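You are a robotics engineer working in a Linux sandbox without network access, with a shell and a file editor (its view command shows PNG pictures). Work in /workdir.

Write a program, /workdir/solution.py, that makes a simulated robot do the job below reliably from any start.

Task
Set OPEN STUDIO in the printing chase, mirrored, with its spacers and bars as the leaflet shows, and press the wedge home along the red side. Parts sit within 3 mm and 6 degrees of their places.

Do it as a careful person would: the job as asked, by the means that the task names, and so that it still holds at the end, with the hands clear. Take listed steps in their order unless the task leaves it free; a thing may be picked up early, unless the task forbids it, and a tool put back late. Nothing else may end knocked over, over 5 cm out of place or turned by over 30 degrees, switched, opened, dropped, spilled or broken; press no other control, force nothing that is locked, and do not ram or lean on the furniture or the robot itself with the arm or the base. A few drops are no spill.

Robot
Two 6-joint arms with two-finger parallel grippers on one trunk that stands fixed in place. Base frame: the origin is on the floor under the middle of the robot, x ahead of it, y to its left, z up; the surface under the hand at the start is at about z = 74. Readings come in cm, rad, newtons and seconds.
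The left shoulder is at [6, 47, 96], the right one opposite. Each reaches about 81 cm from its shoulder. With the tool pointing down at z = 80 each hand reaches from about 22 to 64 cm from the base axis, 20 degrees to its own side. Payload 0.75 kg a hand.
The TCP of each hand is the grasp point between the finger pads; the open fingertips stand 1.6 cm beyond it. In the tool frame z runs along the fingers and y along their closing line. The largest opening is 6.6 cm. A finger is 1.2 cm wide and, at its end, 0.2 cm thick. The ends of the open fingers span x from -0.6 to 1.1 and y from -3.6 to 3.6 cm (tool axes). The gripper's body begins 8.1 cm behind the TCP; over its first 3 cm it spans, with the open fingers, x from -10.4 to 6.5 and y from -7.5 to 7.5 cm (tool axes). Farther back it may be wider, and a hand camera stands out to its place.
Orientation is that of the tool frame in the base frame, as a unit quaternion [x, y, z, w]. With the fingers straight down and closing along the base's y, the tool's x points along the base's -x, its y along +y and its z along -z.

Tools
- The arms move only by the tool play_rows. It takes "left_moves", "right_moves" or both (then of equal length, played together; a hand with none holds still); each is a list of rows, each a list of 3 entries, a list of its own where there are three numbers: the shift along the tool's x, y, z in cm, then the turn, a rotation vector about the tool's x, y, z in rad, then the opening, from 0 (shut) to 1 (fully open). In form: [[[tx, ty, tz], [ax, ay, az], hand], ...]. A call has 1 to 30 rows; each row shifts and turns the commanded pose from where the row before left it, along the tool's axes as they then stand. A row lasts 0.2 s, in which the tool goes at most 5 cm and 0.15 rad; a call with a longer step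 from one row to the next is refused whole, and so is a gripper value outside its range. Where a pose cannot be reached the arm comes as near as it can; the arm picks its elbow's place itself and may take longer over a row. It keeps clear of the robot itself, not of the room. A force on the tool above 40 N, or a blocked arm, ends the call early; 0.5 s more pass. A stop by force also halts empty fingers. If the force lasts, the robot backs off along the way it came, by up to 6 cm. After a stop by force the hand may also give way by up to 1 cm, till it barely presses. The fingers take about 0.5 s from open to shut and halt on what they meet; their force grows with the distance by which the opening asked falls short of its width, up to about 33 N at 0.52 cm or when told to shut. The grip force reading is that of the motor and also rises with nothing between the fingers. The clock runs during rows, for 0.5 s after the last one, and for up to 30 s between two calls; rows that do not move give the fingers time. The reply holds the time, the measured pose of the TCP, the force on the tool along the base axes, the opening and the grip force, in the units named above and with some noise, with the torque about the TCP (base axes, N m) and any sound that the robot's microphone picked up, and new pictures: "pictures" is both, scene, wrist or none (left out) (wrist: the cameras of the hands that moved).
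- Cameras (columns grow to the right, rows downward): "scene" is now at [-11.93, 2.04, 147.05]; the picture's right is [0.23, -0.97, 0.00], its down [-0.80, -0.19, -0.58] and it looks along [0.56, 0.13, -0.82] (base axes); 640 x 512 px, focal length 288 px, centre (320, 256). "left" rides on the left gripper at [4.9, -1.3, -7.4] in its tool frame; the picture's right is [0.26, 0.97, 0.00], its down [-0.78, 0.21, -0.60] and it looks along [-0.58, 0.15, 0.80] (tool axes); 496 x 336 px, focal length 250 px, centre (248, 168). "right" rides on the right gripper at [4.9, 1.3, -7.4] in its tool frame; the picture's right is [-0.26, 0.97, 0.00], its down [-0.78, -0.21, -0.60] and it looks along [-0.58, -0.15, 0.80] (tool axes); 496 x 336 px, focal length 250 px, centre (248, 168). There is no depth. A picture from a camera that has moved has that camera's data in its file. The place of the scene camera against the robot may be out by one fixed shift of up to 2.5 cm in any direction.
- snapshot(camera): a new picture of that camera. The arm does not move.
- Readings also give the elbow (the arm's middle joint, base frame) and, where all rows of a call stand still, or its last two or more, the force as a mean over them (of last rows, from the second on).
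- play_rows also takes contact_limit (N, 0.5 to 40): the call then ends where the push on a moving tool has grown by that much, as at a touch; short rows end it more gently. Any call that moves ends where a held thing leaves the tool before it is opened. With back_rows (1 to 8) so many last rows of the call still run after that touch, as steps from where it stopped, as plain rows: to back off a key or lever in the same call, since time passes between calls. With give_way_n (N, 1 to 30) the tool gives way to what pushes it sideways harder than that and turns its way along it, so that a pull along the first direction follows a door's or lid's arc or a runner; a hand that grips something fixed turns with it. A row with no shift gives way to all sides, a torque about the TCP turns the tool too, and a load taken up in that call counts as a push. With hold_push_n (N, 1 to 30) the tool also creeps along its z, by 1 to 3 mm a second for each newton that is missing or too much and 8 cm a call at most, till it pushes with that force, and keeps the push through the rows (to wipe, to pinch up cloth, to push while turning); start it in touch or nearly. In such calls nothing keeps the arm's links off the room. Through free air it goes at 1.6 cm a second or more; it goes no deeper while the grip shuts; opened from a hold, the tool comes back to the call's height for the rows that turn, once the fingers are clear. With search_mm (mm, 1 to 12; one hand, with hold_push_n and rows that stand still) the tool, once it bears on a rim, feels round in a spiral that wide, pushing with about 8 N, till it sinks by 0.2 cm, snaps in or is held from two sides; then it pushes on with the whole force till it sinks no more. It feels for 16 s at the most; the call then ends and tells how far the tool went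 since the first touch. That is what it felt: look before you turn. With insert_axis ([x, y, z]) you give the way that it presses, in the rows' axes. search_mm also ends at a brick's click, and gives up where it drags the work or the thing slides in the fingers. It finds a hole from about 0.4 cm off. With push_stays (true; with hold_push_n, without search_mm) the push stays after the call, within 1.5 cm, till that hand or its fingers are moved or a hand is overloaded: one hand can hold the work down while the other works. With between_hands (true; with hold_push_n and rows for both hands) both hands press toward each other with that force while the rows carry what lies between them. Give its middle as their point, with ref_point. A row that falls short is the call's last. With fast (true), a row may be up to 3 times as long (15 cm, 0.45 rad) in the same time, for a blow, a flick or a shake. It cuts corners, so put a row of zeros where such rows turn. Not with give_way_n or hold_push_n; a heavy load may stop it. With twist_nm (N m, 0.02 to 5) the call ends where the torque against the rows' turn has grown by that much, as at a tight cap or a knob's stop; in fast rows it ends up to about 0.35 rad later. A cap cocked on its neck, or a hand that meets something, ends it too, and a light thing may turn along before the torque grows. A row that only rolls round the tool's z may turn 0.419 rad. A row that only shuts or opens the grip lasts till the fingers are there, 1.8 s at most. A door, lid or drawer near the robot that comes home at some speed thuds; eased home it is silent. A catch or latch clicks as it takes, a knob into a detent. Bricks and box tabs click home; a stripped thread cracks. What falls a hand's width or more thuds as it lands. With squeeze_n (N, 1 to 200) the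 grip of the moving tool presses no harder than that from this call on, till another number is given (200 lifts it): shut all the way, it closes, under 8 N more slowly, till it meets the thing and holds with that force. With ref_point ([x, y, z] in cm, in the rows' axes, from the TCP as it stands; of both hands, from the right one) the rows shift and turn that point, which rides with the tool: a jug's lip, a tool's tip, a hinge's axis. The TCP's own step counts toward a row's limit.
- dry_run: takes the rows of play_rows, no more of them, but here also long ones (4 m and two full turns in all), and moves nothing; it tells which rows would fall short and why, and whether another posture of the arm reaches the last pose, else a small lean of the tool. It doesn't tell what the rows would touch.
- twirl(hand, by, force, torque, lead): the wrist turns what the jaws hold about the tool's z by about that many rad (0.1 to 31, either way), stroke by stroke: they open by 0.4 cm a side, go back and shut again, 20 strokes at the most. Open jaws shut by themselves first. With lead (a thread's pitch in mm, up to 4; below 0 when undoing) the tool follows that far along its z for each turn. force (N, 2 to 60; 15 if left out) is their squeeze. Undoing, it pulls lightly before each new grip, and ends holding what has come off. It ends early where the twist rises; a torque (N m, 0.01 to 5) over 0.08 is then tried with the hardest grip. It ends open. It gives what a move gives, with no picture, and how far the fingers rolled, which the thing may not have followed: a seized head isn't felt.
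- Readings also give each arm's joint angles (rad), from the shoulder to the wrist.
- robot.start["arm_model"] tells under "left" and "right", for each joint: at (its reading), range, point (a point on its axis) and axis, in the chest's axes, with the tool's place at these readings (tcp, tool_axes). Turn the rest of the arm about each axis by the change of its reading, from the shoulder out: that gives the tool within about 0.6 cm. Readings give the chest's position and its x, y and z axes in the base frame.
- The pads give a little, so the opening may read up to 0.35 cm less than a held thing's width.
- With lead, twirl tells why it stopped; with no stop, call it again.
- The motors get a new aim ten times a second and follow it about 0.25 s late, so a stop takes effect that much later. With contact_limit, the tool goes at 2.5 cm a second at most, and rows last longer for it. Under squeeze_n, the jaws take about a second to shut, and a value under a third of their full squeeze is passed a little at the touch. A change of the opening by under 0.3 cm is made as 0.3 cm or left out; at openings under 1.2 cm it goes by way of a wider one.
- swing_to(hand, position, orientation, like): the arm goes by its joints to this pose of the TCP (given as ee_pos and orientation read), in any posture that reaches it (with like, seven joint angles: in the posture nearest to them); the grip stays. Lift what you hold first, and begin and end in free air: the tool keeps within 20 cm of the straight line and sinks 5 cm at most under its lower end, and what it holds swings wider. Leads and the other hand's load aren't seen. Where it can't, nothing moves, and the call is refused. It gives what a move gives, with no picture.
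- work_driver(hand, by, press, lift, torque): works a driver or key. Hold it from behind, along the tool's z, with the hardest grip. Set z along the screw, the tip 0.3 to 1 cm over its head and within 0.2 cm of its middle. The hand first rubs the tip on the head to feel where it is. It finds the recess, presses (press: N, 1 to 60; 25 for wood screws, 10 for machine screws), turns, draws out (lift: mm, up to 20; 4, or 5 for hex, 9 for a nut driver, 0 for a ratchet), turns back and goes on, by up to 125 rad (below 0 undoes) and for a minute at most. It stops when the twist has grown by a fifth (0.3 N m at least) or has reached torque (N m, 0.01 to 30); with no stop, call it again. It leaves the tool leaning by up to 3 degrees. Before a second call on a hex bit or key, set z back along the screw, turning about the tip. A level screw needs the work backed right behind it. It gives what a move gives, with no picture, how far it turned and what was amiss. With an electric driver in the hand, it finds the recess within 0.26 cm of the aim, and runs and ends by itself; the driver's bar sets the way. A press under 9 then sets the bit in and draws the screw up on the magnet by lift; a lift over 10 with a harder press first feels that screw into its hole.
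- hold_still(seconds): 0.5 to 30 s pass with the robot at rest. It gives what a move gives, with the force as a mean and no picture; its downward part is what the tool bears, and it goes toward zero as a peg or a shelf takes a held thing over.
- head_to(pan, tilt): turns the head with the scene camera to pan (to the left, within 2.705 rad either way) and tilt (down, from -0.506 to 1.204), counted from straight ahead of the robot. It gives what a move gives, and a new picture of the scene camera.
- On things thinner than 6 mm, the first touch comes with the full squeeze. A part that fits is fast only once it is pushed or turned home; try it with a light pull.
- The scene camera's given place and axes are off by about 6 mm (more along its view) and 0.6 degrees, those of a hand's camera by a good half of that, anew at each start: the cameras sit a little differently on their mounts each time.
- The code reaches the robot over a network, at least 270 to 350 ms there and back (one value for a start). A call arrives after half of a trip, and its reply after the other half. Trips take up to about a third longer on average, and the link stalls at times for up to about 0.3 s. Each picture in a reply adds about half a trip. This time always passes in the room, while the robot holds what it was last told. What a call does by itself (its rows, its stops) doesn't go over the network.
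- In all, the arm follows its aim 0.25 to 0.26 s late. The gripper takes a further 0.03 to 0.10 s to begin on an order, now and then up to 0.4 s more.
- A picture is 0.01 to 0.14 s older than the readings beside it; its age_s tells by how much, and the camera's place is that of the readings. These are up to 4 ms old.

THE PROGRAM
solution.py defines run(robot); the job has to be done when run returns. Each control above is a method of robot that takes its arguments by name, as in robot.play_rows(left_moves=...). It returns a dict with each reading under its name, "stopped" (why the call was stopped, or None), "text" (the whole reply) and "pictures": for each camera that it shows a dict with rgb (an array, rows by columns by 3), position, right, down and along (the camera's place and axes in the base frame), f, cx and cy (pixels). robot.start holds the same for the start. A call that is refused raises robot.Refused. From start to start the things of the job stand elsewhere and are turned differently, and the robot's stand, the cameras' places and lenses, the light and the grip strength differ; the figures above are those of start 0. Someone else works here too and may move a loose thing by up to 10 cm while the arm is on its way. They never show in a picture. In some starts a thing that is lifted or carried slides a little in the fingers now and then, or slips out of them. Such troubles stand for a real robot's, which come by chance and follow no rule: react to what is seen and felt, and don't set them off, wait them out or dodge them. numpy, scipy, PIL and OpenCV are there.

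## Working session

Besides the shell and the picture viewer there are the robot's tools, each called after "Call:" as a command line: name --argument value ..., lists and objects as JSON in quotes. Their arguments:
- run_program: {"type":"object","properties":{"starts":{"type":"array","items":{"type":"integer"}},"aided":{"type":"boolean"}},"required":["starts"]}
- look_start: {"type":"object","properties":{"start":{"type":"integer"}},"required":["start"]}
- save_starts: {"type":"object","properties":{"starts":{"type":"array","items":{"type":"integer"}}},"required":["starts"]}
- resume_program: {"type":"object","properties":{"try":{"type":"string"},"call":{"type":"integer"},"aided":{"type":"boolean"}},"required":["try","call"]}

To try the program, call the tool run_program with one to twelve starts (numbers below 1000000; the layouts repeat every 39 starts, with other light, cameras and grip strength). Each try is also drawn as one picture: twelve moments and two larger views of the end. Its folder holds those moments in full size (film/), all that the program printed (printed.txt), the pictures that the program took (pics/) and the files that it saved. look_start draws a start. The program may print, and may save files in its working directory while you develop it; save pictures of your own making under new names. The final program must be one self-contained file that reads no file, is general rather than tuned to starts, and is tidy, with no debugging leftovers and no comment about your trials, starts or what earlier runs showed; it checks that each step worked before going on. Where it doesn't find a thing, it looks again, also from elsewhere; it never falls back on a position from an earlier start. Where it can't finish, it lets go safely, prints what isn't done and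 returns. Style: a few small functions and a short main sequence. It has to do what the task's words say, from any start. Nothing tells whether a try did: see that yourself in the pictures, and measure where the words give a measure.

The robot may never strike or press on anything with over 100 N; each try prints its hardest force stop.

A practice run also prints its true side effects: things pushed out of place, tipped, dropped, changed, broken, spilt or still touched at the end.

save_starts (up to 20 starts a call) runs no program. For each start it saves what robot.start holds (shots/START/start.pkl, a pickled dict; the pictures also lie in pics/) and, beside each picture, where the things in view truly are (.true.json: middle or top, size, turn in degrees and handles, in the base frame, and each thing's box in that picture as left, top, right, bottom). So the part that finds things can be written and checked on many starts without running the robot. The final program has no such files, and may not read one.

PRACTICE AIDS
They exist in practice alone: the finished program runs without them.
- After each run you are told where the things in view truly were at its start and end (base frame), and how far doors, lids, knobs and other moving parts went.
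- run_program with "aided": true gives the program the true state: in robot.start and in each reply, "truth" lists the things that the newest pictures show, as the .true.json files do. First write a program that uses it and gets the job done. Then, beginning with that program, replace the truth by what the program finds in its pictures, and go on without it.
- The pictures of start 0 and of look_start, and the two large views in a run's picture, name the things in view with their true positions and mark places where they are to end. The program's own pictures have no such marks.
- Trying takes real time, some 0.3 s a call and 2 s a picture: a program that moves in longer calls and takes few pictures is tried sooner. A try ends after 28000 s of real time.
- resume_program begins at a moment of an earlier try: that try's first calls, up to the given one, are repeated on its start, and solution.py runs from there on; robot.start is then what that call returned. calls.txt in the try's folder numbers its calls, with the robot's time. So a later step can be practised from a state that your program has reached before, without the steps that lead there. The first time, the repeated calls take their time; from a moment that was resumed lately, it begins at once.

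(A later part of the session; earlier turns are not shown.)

View /workdir/v/end059.png

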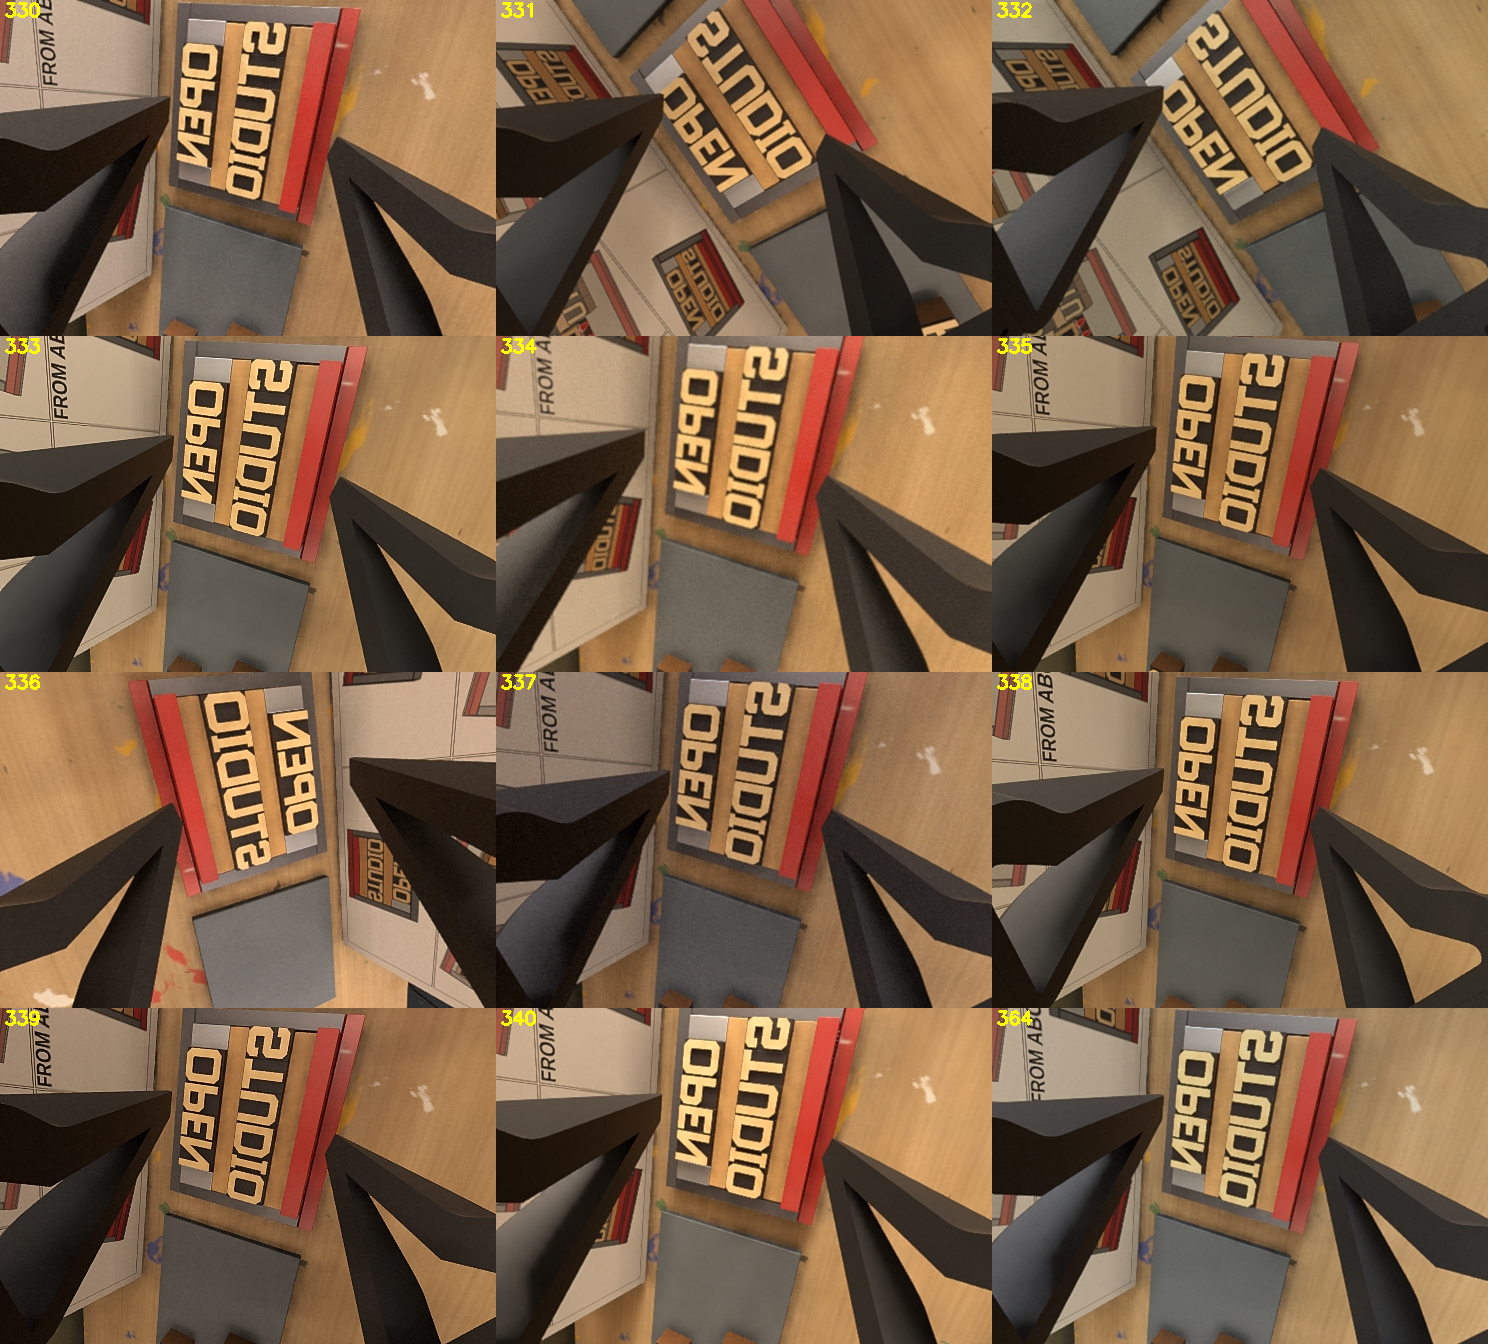

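```bash
cd /workdir; head -5 runs/059_start330/calls.txt | cut -c1-300; ls runs/059_start330/pics | sort -n | tail -80 | tr '\n' ' '; tail -170 runs/059_start330/calls.txt | cut -c1-130 | head -30
```

```text
1 0.9 s play_rows
2 2.3 s play_rows
3 8.1 s play_rows
4 11.1 s play_rows
5 12.1 s play_rows
502_left.json 502_left.png 504_left.json 504_left.png 506_left.json 506_left.png 516_left.json 516_left.png 525_left.json 525_left.png 527_left.json 527_left.png 530_left.json 530_left.png 539_left.json 539_left.png 552_left.json 552_left.png 554_left.json 554_left.png 556_left.json 556_left.png 562_left.json 562_left.png 581_left.json 581_left.png 583_left.json 583_left.png 587_right.json 587_right.png 598_right.json 598_right.png 609_right.json 609_right.png 611_right.json 611_right.png 613_right.json 613_right.png 627_right.json 627_right.png 629_right.json 629_right.png 660_right.json 660_right.png 663_right.json 663_right.png 670_right.json 670_right.png 674_left.json 674_left.png 678_right.json 678_right.png 684_right.json 684_right.png 686_right.json 686_right.png 688_right.json 688_right.png 695_right.json 695_right.png 699_left.json 699_left.png 724_left.json 724_left.png 738_left.json 738_left.png 740_left.json 740_left.png 743_left.json 743_left.png 751_left.json 751_left.png 753_left.json 753_left.png 755_left.json 755_left.png 758_left.json 758_left.png 782_left.json 782_left.png 554 1305.7 s play_rows
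555 1312.6 s play_rows
556 1313.7 s play_rows
557 1315.5 s play_rows
558 1318.3 s play_rows
559 1319.6 s play_rows
560 1320.9 s play_rows
561 1322.2 s play_rows
562 1323.4 s play_rows
563 1324.6 s play_rows
564 1326.2 s play_rows
565 1327.8 s play_rows
566 1329.7 s play_rows
567 1331.3 s play_rows
568 1333.0 s play_rows
569 1334.6 s play_rows
570 1335.6 s play_rows
571 1340.1 s play_rows
572 1341.1 s play_rows
573 1343.2 s play_rows
574 1344.4 s play_rows
575 1345.6 s play_rows
576 1346.8 s play_rows
577 1348.0 s play_rows
578 1351.6 s play_rows
579 1353.0 s play_rows
580 1354.3 s play_rows
581 1357.9 s play_rows
582 1359.3 s play_rows
583 1360.6 s play_rows
```

```bash
cd /workdir && cat > tail_mont.py <<'E'
import glob,cv2,numpy as np,sys
d,a,b=sys.argv[1],int(sys.argv[2]),int(sys.argv[3])
fs=sorted(glob.glob(f'/workdir/runs/{d}/pics/*.png'),key=lambda f:int(f.split('/')[-1].split('_')[0]))[a:b or None];ims=[]
for f in fs:
    im=cv2.resize(cv2.imread(f),(372,252));cv2.putText(im,f.split('/')[-1][:-4],(4,16),0,.5,(0,255,255),1);ims.append(im)
ims+=[ims[0]*0]*(-len(ims)%4)
cv2.imwrite(sys.argv[4],np.vstack([np.hstack(ims[i:i+4]) for i in range(0,len(ims),4)]))
E
python3 tail_mont.py 059_start330 -27 -7 v/w330.png; python3 tail_mont.py 059_start333 -32 -8 v/w333.png
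```

```text
(no output)
```

View /workdir/v/w330.png

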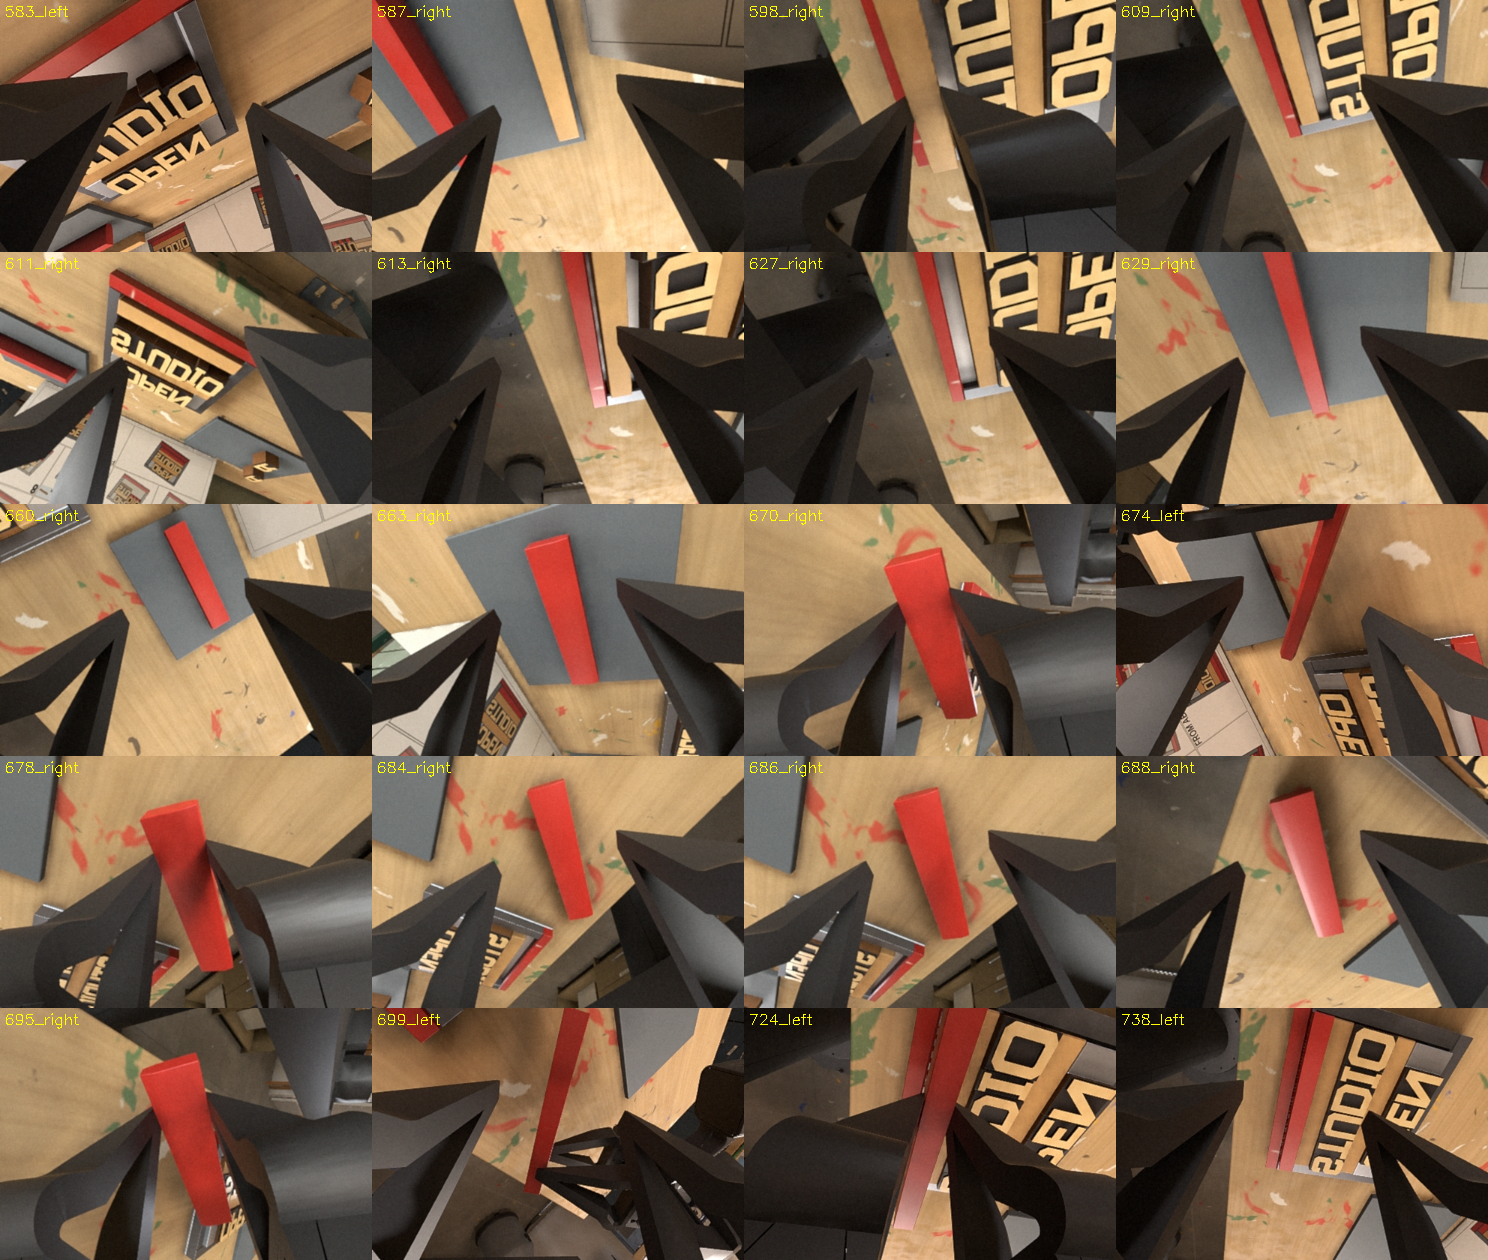

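View /workdir/v/w333.png

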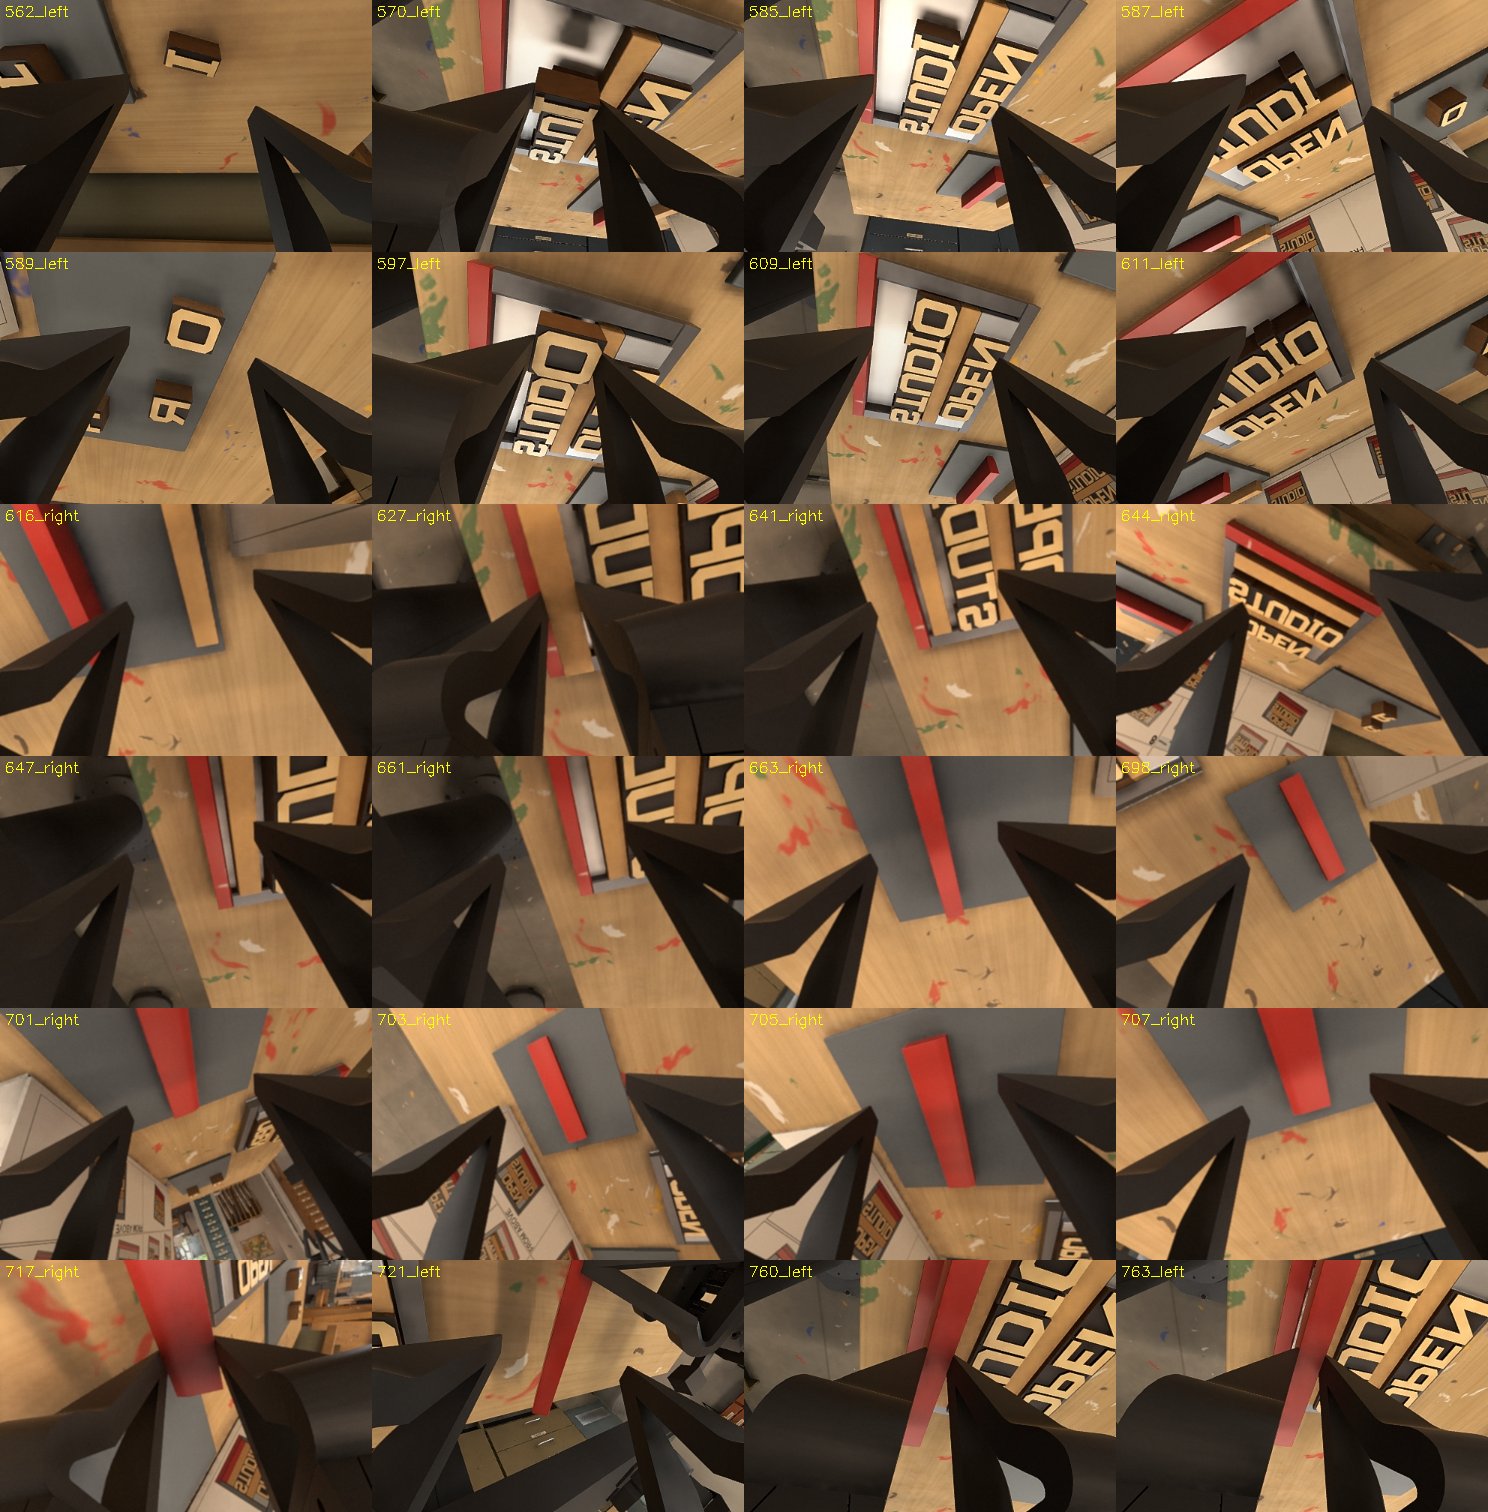

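```bash
cd /workdir && grep -l "missed the wedge" runs/05*/log.txt | tr '\n' ' '; echo; for d in runs/058_start3*; do echo $d; grep -E '!foot|missed the wedge|other side|!handover' $d/log.txt | cut -c1-150; done
```

```text
runs/053_start243/log.txt runs/053_start270/log.txt runs/055_start292/log.txt runs/056_start302/log.txt runs/056_start305/log.txt runs/058_start327/log.txt runs/058_start329/log.txt 
runs/058_start318
 642 !foot 0.00 (-0.03,0.11,1.99 y-180.0 t179.9)
 650 !foot 0.00 (0.03,-0.01,1.63 y-179.8 t179.6)
 653 !foot 1.34 (0.14,-0.20,1.33 y179.5 t179.6)
runs/058_start319
 555 !foot 0.00 (-4.57,-0.02,2.00 y0.1 t165.1)
 560 !foot 0.00 (-4.56,0.02,1.74 y-0.2 t165.3)
 566 !foot 1.32 (-4.44,-0.04,1.44 y-0.1 t165.0)
runs/058_start320
 624 !foot 0.00 (0.02,-0.06,2.03 y-179.8 t179.8)
 627 !foot 0.00 (-0.05,-0.10,1.50 y179.6 t179.8)
 631 !foot 1.34 (-0.01,0.03,1.29 y179.9 t179.6)
runs/058_start321
 885 !handover (44.15,-18.85,78.10 y87.0 t90.1) right 1.36 (4.15,1.58,0.00 y-0.0 t90.0) (33.00,-12.28,78.50 y-137.8 t35.0)
 895 !foot 0.00 (0.04,-0.07,2.01 y-0.1 t179.4)
 899 !foot 0.00 (-0.01,-0.11,1.66 y-0.2 t179.6)
 902 !foot 1.34 (-0.05,0.27,1.24 y0.3 t179.6)
runs/058_start322
 536 !foot 0.00 (-4.52,0.05,1.93 y-0.0 t157.5)
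 541 !foot 1.32 (-4.45,-0.15,1.59 y0.3 t157.5)
runs/058_start323
 592 !handover (53.55,-17.48,79.03 y108.0 t89.6) right 1.56 (-4.85,1.58,0.00 y-0.0 t90.0) (38.00,-11.93,78.50 y-161.8 t35.0)
 608 !foot 0.00 (0.01,-0.11,2.05 y-180.0 t179.2)
 612 !foot 0.00 (-0.07,0.08,1.78 y-179.7 t179.2)
 618 !foot 1.35 (-0.03,-0.01,1.43 y-179.9 t179.7)
runs/058_start324
 575 !foot 0.00 (-0.01,0.05,1.87 y-179.7 t172.8)
 580 !foot 0.00 (0.13,-0.14,1.78 y-179.9 t172.4)
 588 !foot 1.34 (0.01,-0.03,1.44 y180.0 t172.1)
runs/058_start325
runs/058_start326
 598 !foot 0.00 (0.02,-0.06,1.90 y-180.0 t179.9)
 601 !foot 1.33 (-0.19,0.30,1.31 y179.8 t179.4)
runs/058_start327
 601 !foot 0.00 (-0.06,-0.04,1.91 y180.0 t179.7)
 605 !foot 0.00 (-0.01,0.03,1.62 y-180.0 t179.9)
 608 !foot 0.00 (0.05,-0.11,1.47 y179.8 t179.9)
 616 !foot 0.00 (-0.03,0.03,1.07 y180.0 t179.7)
 620 !foot 0.00 (-0.08,-0.01,0.60 y179.5 t179.7)
 625 !trouble the fingers missed the wedge 
 663 !handover (53.11,-21.04,78.65 y91.5 t90.7) right 2.06 (-4.85,1.58,0.00 y-0.0 t90.0) (33.00,-17.12,78.50 y166.6 t35.0)
 682 !foot 0.00 (2.35,-0.21,1.82 y179.8 t172.9)
 687 !foot 0.00 (2.31,0.04,1.72 y179.8 t172.8)
 692 !foot 0.00 (2.03,0.34,1.48 y-179.9 t172.4)
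 698 !foot 1.35 (2.32,0.02,1.12 y-180.0 t172.8)
runs/058_start328
 644 !handover (45.16,-20.81,78.27 y-114.0 t82.3) right 1.67 (4.15,1.58,0.00 y-0.0 t90.0) (38.00,-9.55,78.50 y-128.9 t35.0)
 662 !foot 0.00 (0.04,-0.01,1.97 y-0.1 t179.3)
 667 !foot 0.00 (0.06,-0.05,1.67 y-0.2 t179.4)
 672 !foot 1.33 (-0.01,-0.00,1.30 y-0.2 t179.8)
runs/058_start329
 740 !foot 0.00 (0.01,-0.13,2.03 y-179.9 t165.0)
 743 !foot 0.00 (0.15,-0.32,1.82 y-179.8 t164.7)
 747 !foot 0.00 (0.02,-0.12,1.52 y179.9 t165.4)
 753 !foot 0.00 (-0.05,0.08,1.02 y-180.0 t165.4)
 759 !foot 0.00 (0.01,-0.04,0.87 y-180.0 t164.9)
 765 !trouble the fingers missed the wedge 
 782 !foot 0.00 (-4.52,-0.01,1.87 y0.1 t142.9)
 789 !foot 0.00 (-4.54,0.10,1.39 y-0.2 t142.8)
 797 !foot 0.00 (-4.63,0.04,1.05 y-0.1 t142.3)
 800 !foot 0.00 (-4.58,-0.16,0.90 y-0.5 t142.9)
 804 !foot 0.00 (-4.59,-0.07,0.81 y-0.6 t143.2)
 809 !trouble the fingers missed the wedge 
 822 !handover (52.42,-15.12,79.10 y82.8 t83.3) right 2.68 (-4.85,1.58,0.00 y-0.0 t90.0) (38.00,-11.31,78.50 y-172.1 t35.0)
 856 !handover (35.03,-12.97,78.39 y-45.6 t90.7) right 1.03 (4.85,1.58,0.00 y-180.0 t90.0) (33.00,-11.33,78.50 y-165.2 t35.0)
 868 !foot 0.00 (0.10,0.07,2.03 y0.1 t172.0)
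 871 !foot 1.35 (-0.04,0.12,1.54 y0.3 t172.5)
```

```bash
cd /workdir && sed -n '/def settle/,/def shove/p' src/p5_hand.py; grep -n "def " src/p5_hand.py; sed -n '/def set_opening/,/def release/p' src/p5_hand.py; grep -n -i "wedge" src/p2_shapes.py
```

```text
    def settle(self, target, tolerance=0.1):
        """Go to a pose, then trim it with as few joints as will do, since each one that moves adds scatter."""
        scale, error, friction, bias = np.array([1, 1, 1, 5, 5, 5]), np.zeros(6), 1, self.bias
        self.line(target)
        for _ in range(5):
            before, error = error, twist_between(self.pose, target) * scale
            friction *= 0.5 if error @ before < 0 else 1        # an overshoot shows that there is less
            if norm(error[:3]) > 1.1 or (norm(error[:3]) < tolerance and norm(error[3:]) < 2 * tolerance):
                break
            slopes = self.error_slopes()[:, :6] * scale[:, None] * grid(*[(0, 1)] * 6)[1:, None]
            steps = np.linalg.pinv(slopes) @ error
            costs = norm((slopes @ steps[..., None])[..., 0] - error, axis=1) ** 2 + (slopes ** 2).sum((1, 2)) * 4e-6
            self.drive(self.q + steps[costs.argmin()][None], friction=friction)
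        note("settled", norm(self.pose[:3, 3] - target[:3, 3]))
        if norm(self.pose[:3, 3] - target[:3, 3]) > 0.35:
            self.bias = bias        # misses in contact tell nothing of the lag
            raise Trouble(f"the {self.name} hand has met something")

    def bear(self, pose, force, friction=0):
        """Command a pose and, beyond it, what the joints give when the tool exerts a force (N) there."""
        q = self.joints_for(pose)
        command = q + self.lag(q, friction * np.sign(q - self.q)) + force @ jacobian(self.side, q)[:3] / STIFFNESS
        return self.play(np.linspace(self.command, command, 5)[1:])

    def shove(self, target, down=0):
15:    def __init__(self, world, name):
29:    def read(self, reply):
38:    def error_frames(self):
43:    def loads(self, q):
50:    def joint_errors(self, q):
54:    def pose_at(self, q):
58:    def joints_for(self, pose):
63:    def error_slopes(self):
69:    def pose(self):
73:    def other(self):
76:    def reaches(self, poses):
81:    def lag(self, q, ways):
86:    def play(self, commands, **options):
108:    def drive(self, path, learn=True, friction=1):
119:    def line(self, target, stride=0.7, learn=True):
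129:    def settle(self, target, tolerance=0.1):
147:    def bear(self, pose, force, friction=0):
153:    def shove(self, target, down=0):
165:    def ease(self, offset):
169:    def set_opening(self, opening, **options):
174:    def rise(self, height, way=Z):
182:    def take(self, thing, width):
198:    def release(self, more):
208:    def fit_load(self, picture, grasp, deviations=(0.1, 0.04, 0.08, 0.015, 0.01, 0.02)):
218:    def inspect_load(self, picture):
231:    def balls(self, width, load=None):
239:    def clearance(self, poses, balls, without=()):
250:    def joint_path(self, stations, stride):
258:    def travel(self, target):
275:    def fly(self, path):
285:    def park(self):
290:    def make_way(self):
297:    def calibrate(self, data):
311:    def see(self):
318:    def study(self, data):
334:    def aim(self, point, distance, bearing):
    def set_opening(self, opening, **options):
        before, self.opening = self.opening, float(np.clip(opening, 0, OPENING))
        if self.opening != before:
            self.play(np.array([self.command] * 2), **options)

    def rise(self, height, way=Z):
        """Back off by up to this much, as far as the arm reaches."""
        for target in shift(np.outer(np.linspace(height, 0.5, 4), way)) @ self.pose:
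            if within_range(self.joints_for(target), 0.03):
                return self.line(target, stride=1.2, learn=False)

    # Holding

    def take(self, thing, width):
        """Shut the fingers on a thing, which lines itself up between them."""
        opening, tips = self.opening, shift(TIP_MIDDLE, 0, TIP)
        self.set_opening(0, squeeze_n=200)
        note("take", thing, width, self.width, inv(self.pose) @ thing.pose)
        if not -0.55 < self.width - width < 0.3:
            self.set_opening(opening)
            thing.misses += 1
            raise Trouble(f"the fingers missed the {thing.kind}")
        grasp = inv(self.pose) @ thing.pose
        across = grasp[:3, np.abs(grasp[1, :3]).argmax()]
        self.grasp = tips @ turn(np.cross(across * np.sign(across[1]), Y)) @ inv(tips) @ grasp
        self.grasp[1, 3] = 0
        self.held, self.held_width = thing, self.width
        thing.held, thing.placed, thing.failures, thing.setbacks = True, False, [], 0

    def release(self, more):
98:def wedge_shape():
137:    "wedge": wedge_shape(),
```

```bash
cd /workdir && sed -n 90,112p src/p2_shapes.py; grep -n -i "wedge" src/p3_vision.py src/p4_world.py src/p5_hand.py src/p6_survey.py | cut -c1-200
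```

```text
    size = np.array([int(2 * a / PIXEL), 21])
    bitmap = np.zeros(size[::-1] * 8, np.uint8)
    cv2.fillPoly(bitmap, [np.int32(np.round((np.array(l) / PIXEL + size / 2) * 8 - 0.5)) for l in loops], 255)
    glyph = cv2.GaussianBlur(cv2.resize(np.float32(bitmap), size, interpolation=cv2.INTER_AREA), (0, 0), 0.5)
    alike = (UPRIGHT, HALF_TURN) if letter in "OINS" else (UPRIGHT,)
    return Shape((2 * a, 3.4, 2.3), "light", edges, boxes, alike, glyph)


def wedge_shape():
    """A tall bar that tapers at its foot."""
    profile = [(-0.5, -1.35), (0.5, -1.35), (0.7, -0.7), (0.7, 1.35), (-0.7, 1.35), (-0.7, -0.7)]
    edges = [(*np.roll(edge[:4], 1, 1), 1) for edge in prism_edges(profile, -6.8, 6.8)]
    boxes = [((-6.8, -0.5, -1.35), (6.8, 0.5, 1.35)), ((-6.8, -0.7, -0.7), (6.8, 0.7, 1.35))]
    return Shape((13.6, 1.4, 2.7), "red", edges, boxes)


def chase_shape():
    """A floor and four walls, chamfered inside; the red wall is at -y."""
    (a, b), (c, d), chamfer = INNER + 1.2, INNER, 0.2
    lip, foot = loop_edges(rectangle(c, d)[::-1], RIM - chamfer), loop_edges(rectangle(c, d), FLOOR)
    red = [(*lip[2][:3], Y, 1), (lip[2][1], lip[2][0], Y, Z, 0), (*foot[0][:4], -1)]
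    edges = prism_edges(rectangle(a, b), -RIM, RIM) + lip[:2] + lip[3:] + foot[1:] + red
    boxes = [((-a, -b, -RIM), (a, b, FLOOR))]
src/p3_vision.py:337:    elsewhere = best_apart(spots, 8, 3)[1:] if kind == "chase" else []      # a board with the wedge looks like it
src/p3_vision.py:359:    if kind == "wedge" and abs(pose[2, 2]) > 0.7:
src/p3_vision.py:364:    if kind in ("chase", "wedge") or shape.glyph is not None:
src/p4_world.py:9:PARTS = ("spacer", "bar", "wedge")
src/p4_world.py:61:        self.snapped = False                # whether the wedge was heard to go home
src/p4_world.py:219:        if thing.kind in ("bar", "wedge") and not thing.placed and in_view > 0.3 and 0.4 < match.score < 0.8:
src/p6_survey.py:31:        rests = rests + {"wedge": TOPPLED[2:3], "spacer": TOPPLED[2:3] * toppled}.get(kind, [])
```

```bash
cd /workdir && for d in runs/053_start243 runs/053_start270 runs/055_start292 runs/056_start302 runs/056_start305; do echo $d; grep -E '!foot|missed the wedge|other side|!handover' $d/log.txt | cut -c1-110; done; echo; grep -B1 "other side" runs/0[45]*/log.txt | cut -c1-140; cat runs/0[45]*/log.txt | grep '!foot' | awk '$3>0.5{print $3}' | sort -n | uniq -c
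```

```text
runs/053_start243
 678 !handover (44.49,-18.73,78.14 y86.8 t90.1) right 1.36 (4.15,1.58,0.00 y-0.0 t90.0) (33.00,-12.05,78.50 y-
 687 !foot 0.00 (0.07,0.05,2.05 y0.4 t179.9)
 694 !foot 0.00 (-0.02,-0.05,1.69 y0.1 t179.6)
 700 !foot 1.35 (-0.06,-0.15,1.30 y-0.1 t179.7)
 720 !foot 0.00 (-0.06,-0.16,2.12 y-179.6 t165.0)
 726 !foot 0.00 (0.04,0.02,1.72 y179.6 t165.0)
 734 !foot 0.00 (-0.23,-0.02,1.59 y-179.5 t164.4)
 737 !foot 0.00 (0.05,-0.06,0.93 y179.4 t165.0)
 744 !foot 0.00 (0.02,-0.03,0.75 y-180.0 t165.4)
 752 !trouble the fingers missed the wedge 
runs/053_start270
 764 !foot 0.00 (-2.17,-0.08,2.19 y0.0 t165.6)
 768 !foot 0.00 (-2.13,-0.26,1.93 y0.1 t165.3)
 774 !foot 0.00 (-2.26,0.05,1.32 y-0.1 t165.3)
 780 !foot 0.00 (-2.27,0.09,1.16 y0.1 t164.9)
 787 !foot 0.00 (-2.31,0.13,0.70 y0.1 t165.0)
 795 !trouble the fingers missed the wedge 
 807 !handover (57.86,-15.64,79.10 y-94.3 t101.2) right 1.96 (4.85,1.58,0.00 y-180.0 t90.0) (33.00,-11.91,78.5
 817 !foot 0.00 (-0.04,0.08,1.98 y-0.1 t165.3)
 822 !foot 0.95 (0.01,0.06,1.69 y-0.3 t164.9)
 824 !trouble the wedge has its foot on the other side 
 844 !handover (35.92,-16.74,78.07 y-89.3 t90.2) right 1.10 (-4.15,-1.58,0.00 y180.0 t90.0) (33.00,-11.93,78.5
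 855 !foot 0.00 (2.31,-0.13,2.09 y-180.0 t179.5)
 859 !foot 0.00 (2.17,-0.09,1.65 y-179.6 t179.4)
 862 !foot 0.00 (2.25,0.05,1.17 y-180.0 t179.6)
 866 !foot 0.00 (2.15,-0.43,1.15 y179.9 t179.9)
 869 !foot 1.35 (2.29,0.13,0.64 y180.0 t179.9)
1058 !foot 0.00 (4.59,-0.09,1.71 y-179.8 t172.9)
1064 !foot 0.00 (4.55,-0.15,1.43 y-179.8 t172.7)
1068 !foot 0.00 (4.48,0.05,1.48 y179.8 t172.5)
1072 !foot 0.00 (4.35,-0.05,1.31 y-179.9 t172.4)
1080 !foot 0.00 (4.46,0.08,0.84 y179.7 t172.4)
1087 !trouble the fingers missed the wedge 
runs/055_start292
 597 !foot 0.00 (-2.38,0.15,1.81 y-0.3 t165.2)
 600 !foot 0.00 (-1.95,-0.26,1.73 y0.1 t164.5)
 604 !foot 0.00 (-2.32,-0.09,1.34 y0.1 t165.2)
 607 !foot 0.00 (-2.35,0.11,0.82 y0.2 t165.2)
 612 !foot 0.00 (-2.19,-0.10,0.96 y-0.1 t164.6)
 619 !trouble the fingers missed the wedge 
 633 !handover (48.14,-10.78,78.81 y-90.3 t89.9) right 1.17 (4.15,1.58,0.00 y-0.0 t90.0) (43.00,-7.26,78.50 y-
 647 !foot 0.00 (0.01,-0.18,1.95 y0.2 t172.6)
 655 !foot 0.00 (-0.06,0.10,1.80 y0.2 t172.6)
 660 !foot 1.33 (-0.02,-0.00,1.41 y-0.1 t172.3)
runs/056_start302
 644 !foot 0.00 (-4.40,-0.02,1.92 y-0.0 t172.0)
 650 !foot 0.00 (-4.54,0.17,1.63 y0.0 t172.8)
 655 !foot 0.00 (-4.36,-0.26,1.76 y0.2 t172.3)
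 658 !foot 0.00 (-4.67,0.13,0.67 y0.4 t173.0)
 662 !foot 0.00 (-4.52,-0.10,0.74 y-0.0 t172.7)
 669 !trouble the fingers missed the wedge 
 682 !handover (59.56,-14.70,79.12 y90.2 t83.3) right 3.03 (-4.57,1.62,0.00 y-165.0 t90.0) (38.00,-10.54,78.50
 694 !foot 0.00 (-0.04,0.14,1.93 y-179.6 t179.7)
 701 !foot 0.00 (-0.13,0.30,1.67 y179.5 t179.5)
 705 !foot 1.34 (-0.04,-0.04,1.36 y-179.8 t179.7)
runs/056_start305
 604 !trouble the fingers missed the wedge 
 613 !handover (39.37,-20.19,78.59 y-178.0 t96.1) right 1.79 (-4.64,1.62,0.00 y-7.5 t90.0) (33.00,-12.10,78.50
 630 !foot 0.00 (0.07,-0.03,2.00 y-179.8 t179.6)
 637 !foot 0.00 (-0.00,0.14,1.75 y179.8 t179.6)
 645 !foot 0.00 (-0.03,0.07,1.43 y-179.8 t179.3)
 649 !foot 0.00 (0.08,-0.03,1.01 y179.6 t179.4)
 652 !foot 0.00 (-0.15,0.16,0.69 y-179.8 t179.5)
 657 !trouble the fingers missed the wedge 
 692 !handover (34.01,-13.91,78.19 y-44.9 t97.6) right 1.37 (-4.85,1.58,0.00 y-0.0 t90.0) (33.00,-12.14,78.50 
 706 !foot 0.00 (0.06,-0.08,2.00 y-179.6 t179.8)
 710 !foot 0.00 (-0.06,0.13,1.59 y179.8 t179.9)
 718 !foot 0.00 (0.01,0.25,1.47 y179.8 t179.4)
 724 !foot 0.00 (0.00,0.05,1.11 y179.8 t179.7)
 730 !foot 0.74 (-0.19,0.04,0.71 y-179.7 t179.6)
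 732 !trouble the wedge has its foot on the other side 
 753 !handover (33.64,-13.67,78.10 y-44.3 t90.4) right 1.02 (-4.15,-1.58,0.00 y180.0 t90.0) (33.00,-12.11,78.5
 766 !foot 0.04 (0.03,0.27,2.00 y179.9 t179.5)
 772 !foot 0.00 (0.08,0.18,1.64 y-179.7 t179.9)
 775 !foot 1.36 (-0.09,-0.18,1.22 y179.8 t179.8)

runs/041_start37/log.txt- 511 !foot 0.80 0.83
runs/041_start37/log.txt: 511 !trouble the wedge has its foot on the other side
--
runs/042_start4/log.txt- 500 !foot 0.75 0.81
runs/042_start4/log.txt: 500 !trouble the wedge has its foot on the other side
--
runs/047_start111/log.txt- 646 !foot 1.18 (2.26,-0.04,1.37 y0.1 t172.3)
runs/047_start111/log.txt: 648 !trouble the wedge has its foot on the other side 
--
runs/052_start227/log.txt- 621 !foot 1.07 (-0.06,0.04,1.10 y-0.1 t179.4)
runs/052_start227/log.txt: 623 !trouble the wedge has its foot on the other side 
--
runs/053_start270/log.txt- 822 !foot 0.95 (0.01,0.06,1.69 y-0.3 t164.9)
runs/053_start270/log.txt: 824 !trouble the wedge has its foot on the other side 
--
runs/055_start289/log.txt- 679 !foot 1.02 (-2.25,0.17,1.66 y-0.2 t172.3)
runs/055_start289/log.txt: 681 !trouble the wedge has its foot on the other side 
--
runs/056_start289/log.txt- 674 !foot 1.05 (-0.01,0.06,1.61 y0.0 t179.1)
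runs/056_start289/log.txt: 676 !trouble the wedge has its foot on the other side 
--
runs/056_start304/log.txt- 721 !foot 0.92 (0.03,0.08,0.79 y179.6 t172.4)
runs/056_start304/log.txt: 723 !trouble the wedge has its foot on the other side 
--
runs/056_start305/log.txt- 730 !foot 0.74 (-0.19,0.04,0.71 y-179.7 t179.6)
runs/056_start305/log.txt: 732 !trouble the wedge has its foot on the other side 
      1 0.71
      1 0.72
      2 0.74
      1 0.75
      6 0.77
      1 0.79
      1 0.80
      3 0.81
      2 0.82
      1 0.83
      1 0.84
      3 0.85
      5 0.86
      1 0.87
      1 0.92
      1 0.95
      1 1.02
      1 1.05
      1 1.07
      1 1.18
      7 1.32
     30 1.33
     32 1.34
     19 1.35
      5 1.36
      1 1.37
```

```bash
cd /workdir && for d in 041_start37 042_start4 047_start111 052_start227 055_start289 056_start289 056_start304; do echo $d; grep -E '!foot|wedge|!handover' runs/$d/log.txt | grep '!' | grep -m1 -B6 'other side' | cut -c1-120; done; sed -n 345,385p src/p3_vision.py; grep -n "detail\|fallen\|setbacks" src/p[4-8]*.py | cut -c1-190; sed -n 12,48p src/p4_world.py
```

```text
041_start37
 499 !handover (41.67,-16.60,75.55 y-92.2 t98.9) right 1.26 (4.15,1.58,0.00 y-0.0 t90.0) (33.00,-12.17,78.50 y-137.1 t35
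 511 !foot 0.80 0.83
 511 !trouble the wedge has its foot on the other side
042_start4
 490 !handover (50.81,-20.00,75.50 y-92.4 t100.1) right 3.49 (4.15,1.58,0.00 y-0.0 t90.0) (33.00,-12.06,78.50 y-167.4 t3
 500 !foot 0.75 0.81
 500 !trouble the wedge has its foot on the other side
047_start111
 621 !handover (41.47,-27.07,78.99 y84.9 t97.7) right 2.26 (-5.43,1.33,0.00 y22.5 t90.0) (28.00,-17.44,78.50 y160.6 t35.
 633 !foot 0.00 (2.22,-0.24,1.80 y0.4 t172.1)
 641 !foot 0.00 (2.08,-0.05,1.78 y0.1 t172.1)
 646 !foot 1.18 (2.26,-0.04,1.37 y0.1 t172.3)
 648 !trouble the wedge has its foot on the other side 
052_start227
 584 !trouble the wedge lies otherwise than it seemed 
 594 !handover (40.19,-19.16,78.66 y-176.9 t92.7) right 1.22 (4.15,1.58,0.00 y-0.0 t90.0) (33.00,-12.11,78.50 y-132.0 t3
 607 !foot 0.00 (-0.02,-0.14,1.85 y-0.0 t179.5)
 613 !foot 0.00 (-0.19,-0.12,1.57 y0.3 t179.3)
 617 !foot 0.00 (0.11,0.04,1.41 y-0.0 t179.6)
 621 !foot 1.07 (-0.06,0.04,1.10 y-0.1 t179.4)
 623 !trouble the wedge has its foot on the other side 
055_start289
 662 !handover (44.58,-20.58,77.95 y66.1 t102.7) right 3.92 (4.15,1.58,0.00 y-0.0 t90.0) (38.00,-9.28,78.50 y-129.0 t35.
 676 !foot 0.00 (-2.32,0.03,2.06 y0.3 t172.6)
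 679 !foot 1.02 (-2.25,0.17,1.66 y-0.2 t172.3)
 681 !trouble the wedge has its foot on the other side 
056_start289
 654 !handover (44.62,-20.48,78.13 y66.5 t95.4) right 2.01 (4.15,1.58,0.00 y-0.0 t90.0) (38.00,-9.02,78.50 y-128.6 t35.0
 668 !foot 0.00 (0.04,0.46,2.17 y0.1 t179.4)
 674 !foot 1.05 (-0.01,0.06,1.61 y0.0 t179.1)
 676 !trouble the wedge has its foot on the other side 
056_start304
 686 !handover (49.42,-27.69,78.09 y-2.7 t90.0) right 1.54 (4.85,1.58,0.00 y-180.0 t90.0) (38.00,-6.99,78.50 y-167.8 t35
 703 !foot 0.00 (0.03,-0.17,2.09 y-180.0 t172.3)
 708 !foot 0.00 (0.01,0.04,1.68 y179.7 t172.1)
 712 !foot 0.00 (-0.03,-0.01,1.33 y-179.7 t173.0)
 717 !foot 0.00 (-0.02,0.11,0.99 y179.9 t172.5)
 721 !foot 0.92 (0.03,0.08,0.79 y179.6 t172.4)
 723 !trouble the wedge has its foot on the other side 
    spread[:3, :3] = np.diag([1, 1, loose ** 4]) * (0.1 + 0.045 * shape.radius) ** 2
    spread[:3, :3] += np.outer(sight, sight) * (0.025 * loose) ** 2
    angles = np.minimum(0.5 / np.maximum(np.roll(shape.half, 1), np.roll(shape.half, 2)), 0.2)
    squeeze = np.diag([loose, loose, 0.6]) @ pose[:3, :3] * angles
    spread[3:, 3:] = squeeze @ squeeze.T
    return spread


def readings(kind, pose):
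    """The kinds and poses that a thing could be mistaken for."""
    shape = SHAPES[kind]
    if shape.glyph is not None and pose[2, 2] > 0.7:
        return [(other, pose @ flip) for other in LETTER_WIDTH
                for flip in (UPRIGHT, HALF_TURN)[:2 // len(SHAPES[other].alike)]]
    if kind == "wedge" and abs(pose[2, 2]) > 0.7:
        return [(kind, pose), (kind, pose @ turn(X, np.pi))]
    if kind == "spacer" and abs(pose[2, 1]) > 0.7:      # a lying one looks so when half of it is hidden
        top = shift(0.8 * Y * np.sign(pose[2, 1]))
        return [(kind, pose @ top @ roll @ inv(top)) for roll in [UPRIGHT] + QUARTER_TURNS]
    if kind in ("chase", "wedge") or shape.glyph is not None:
        return [(kind, pose), (kind, pose @ turn(np.eye(3)[np.abs(pose[2, :3]).argmax()], np.pi))]
    return [(kind, pose)]


def recognise(picture, kind, pose, others, search=True):
    """Fit the likeliest readings of a spot; gives the belief, kind and match of the best one."""
    def likeness(kind, pose):
        return glyph_likeness(picture, SHAPES[kind], pose, others)
    shape, results = SHAPES[kind], []
    spread = spotting_spread(picture, shape, pose)
    if search:
        pose = fit(picture, shape, pose, spread, others).pose
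    choices = readings(kind, pose)
    search = len(choices) > 1 and kind in ("chase", "spacer")
    if kind in LETTER_WIDTH:
        choices = sorted(choices, key=lambda choice: -(likeness(*choice) or 0))[:3]
    for kind, pose in choices:
        match = fit(picture, SHAPES[kind], pose, spread, others, search)
        results.append((belief(picture, SHAPES[kind], match, others), kind, match))
    return max(results, key=lambda result: result[0] + 2 * (likeness(result[1], result[2].pose) or 0.9))
src/p4_world.py:25:        self.sightings = self.setbacks = 0
src/p4_world.py:27:        self.detail = 0                     # pixels a cm in the best picture that told what it is
src/p4_world.py:37:        confirmed = self.rating > SURE and not self.misses and (self.inspected or not self.fallen)
src/p4_world.py:41:    def fallen(self):
src/p4_world.py:236:        """Let the most detailed picture so far decide what a thing is and which way round it lies."""
src/p4_world.py:238:        detail = detail_of(picture, thing.shape, match.pose, others)
src/p4_world.py:239:        if detail > thing.detail:
src/p4_world.py:242:                thing.detail = detail
src/p4_world.py:245:                    note("reread", thing, kind, other, rating, better, detail)
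src/p4_world.py:291:            surplus += [thing for thing in self.things if thing.fallen and not thing.sure]
src/p4_world.py:298:            self.focus.setbacks += 1
src/p4_world.py:299:            if self.focus.setbacks > 2:
src/p4_world.py:350:            thing.detail = detail_of(picture, shape, match.pose, self.placed(thing))
src/p4_world.py:355:def detail_of(picture, shape, pose, others):
src/p5_hand.py:196:        thing.held, thing.placed, thing.failures, thing.setbacks = True, False, [], 0
src/p6_survey.py:68:    """Look closely at a doubtful find; at a fallen letter from the side that shows its face or its foot."""
src/p6_survey.py:70:    look(world, thing.position, 12 + 1.5 * thing.shape.radius, Z - side * np.sign(side[0]) if thing.fallen else bearing)
src/p6_survey.py:77:            thing.detail = min(thing.detail, 8)
src/p8_work.py:45:        thing.cramped, thing.gauged = thing.fallen and world.in_chase(thing), False
src/p8_work.py:68:            wedge.detail = np.inf       # no picture is to overrule what was felt
FLAT_KINDS = ("chase", *SCENERY)
ARM_ERRORS = np.repeat([0.045, 0.01, 0.6, 0.01, 0.3, 0.012, 0.12, 0.005], [6, 4, 3, 3, 3, 3, 3, 3])
SLID = np.array([0.3, 0.3, 0.002, 0.0002, 0.0002, 0.05])    # deviations of a thing that was pushed on its base
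TUMBLED = np.array([0.4, 0.4, 0.3, 0.15, 0.15, 0.15])       # and of one that may have tipped as well


class Thing:
    def __init__(self, kind, pose, slot):
        self.kind, self.pose, self.slot = kind, pose, slot
        self.cells = slice(56 + 6 * slot, 62 + 6 * slot)
        self.flat = kind in FLAT_KINDS      # known to lie flat on what is under it
        self.seen = -1                      # number of the last picture that showed it
        self.misses = 0                     # pictures since then that should have shown it
        self.sightings = self.setbacks = 0
        self.rating = 0                     # the best belief that a picture gave it
        self.detail = 0                     # pixels a cm in the best picture that told what it is
        self.failures = []                  # poses of a hand that could not take it
        self.held = self.placed = self.inspected = self.gauged = self.staged = self.cramped = self.pressed = False

    @property
    def shape(self):
        return SHAPES[self.kind]

    @property
    def sure(self):
        confirmed = self.rating > SURE and not self.misses and (self.inspected or not self.fallen)
        return self.held or self.placed or self.kind == "leaflet" or confirmed

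    @property
    def fallen(self):
        return self.shape.colour_at(self.pose) == "brown"

    @property
    def upright(self):
        return self.pose[2, 2] > 0.75

    @property
```

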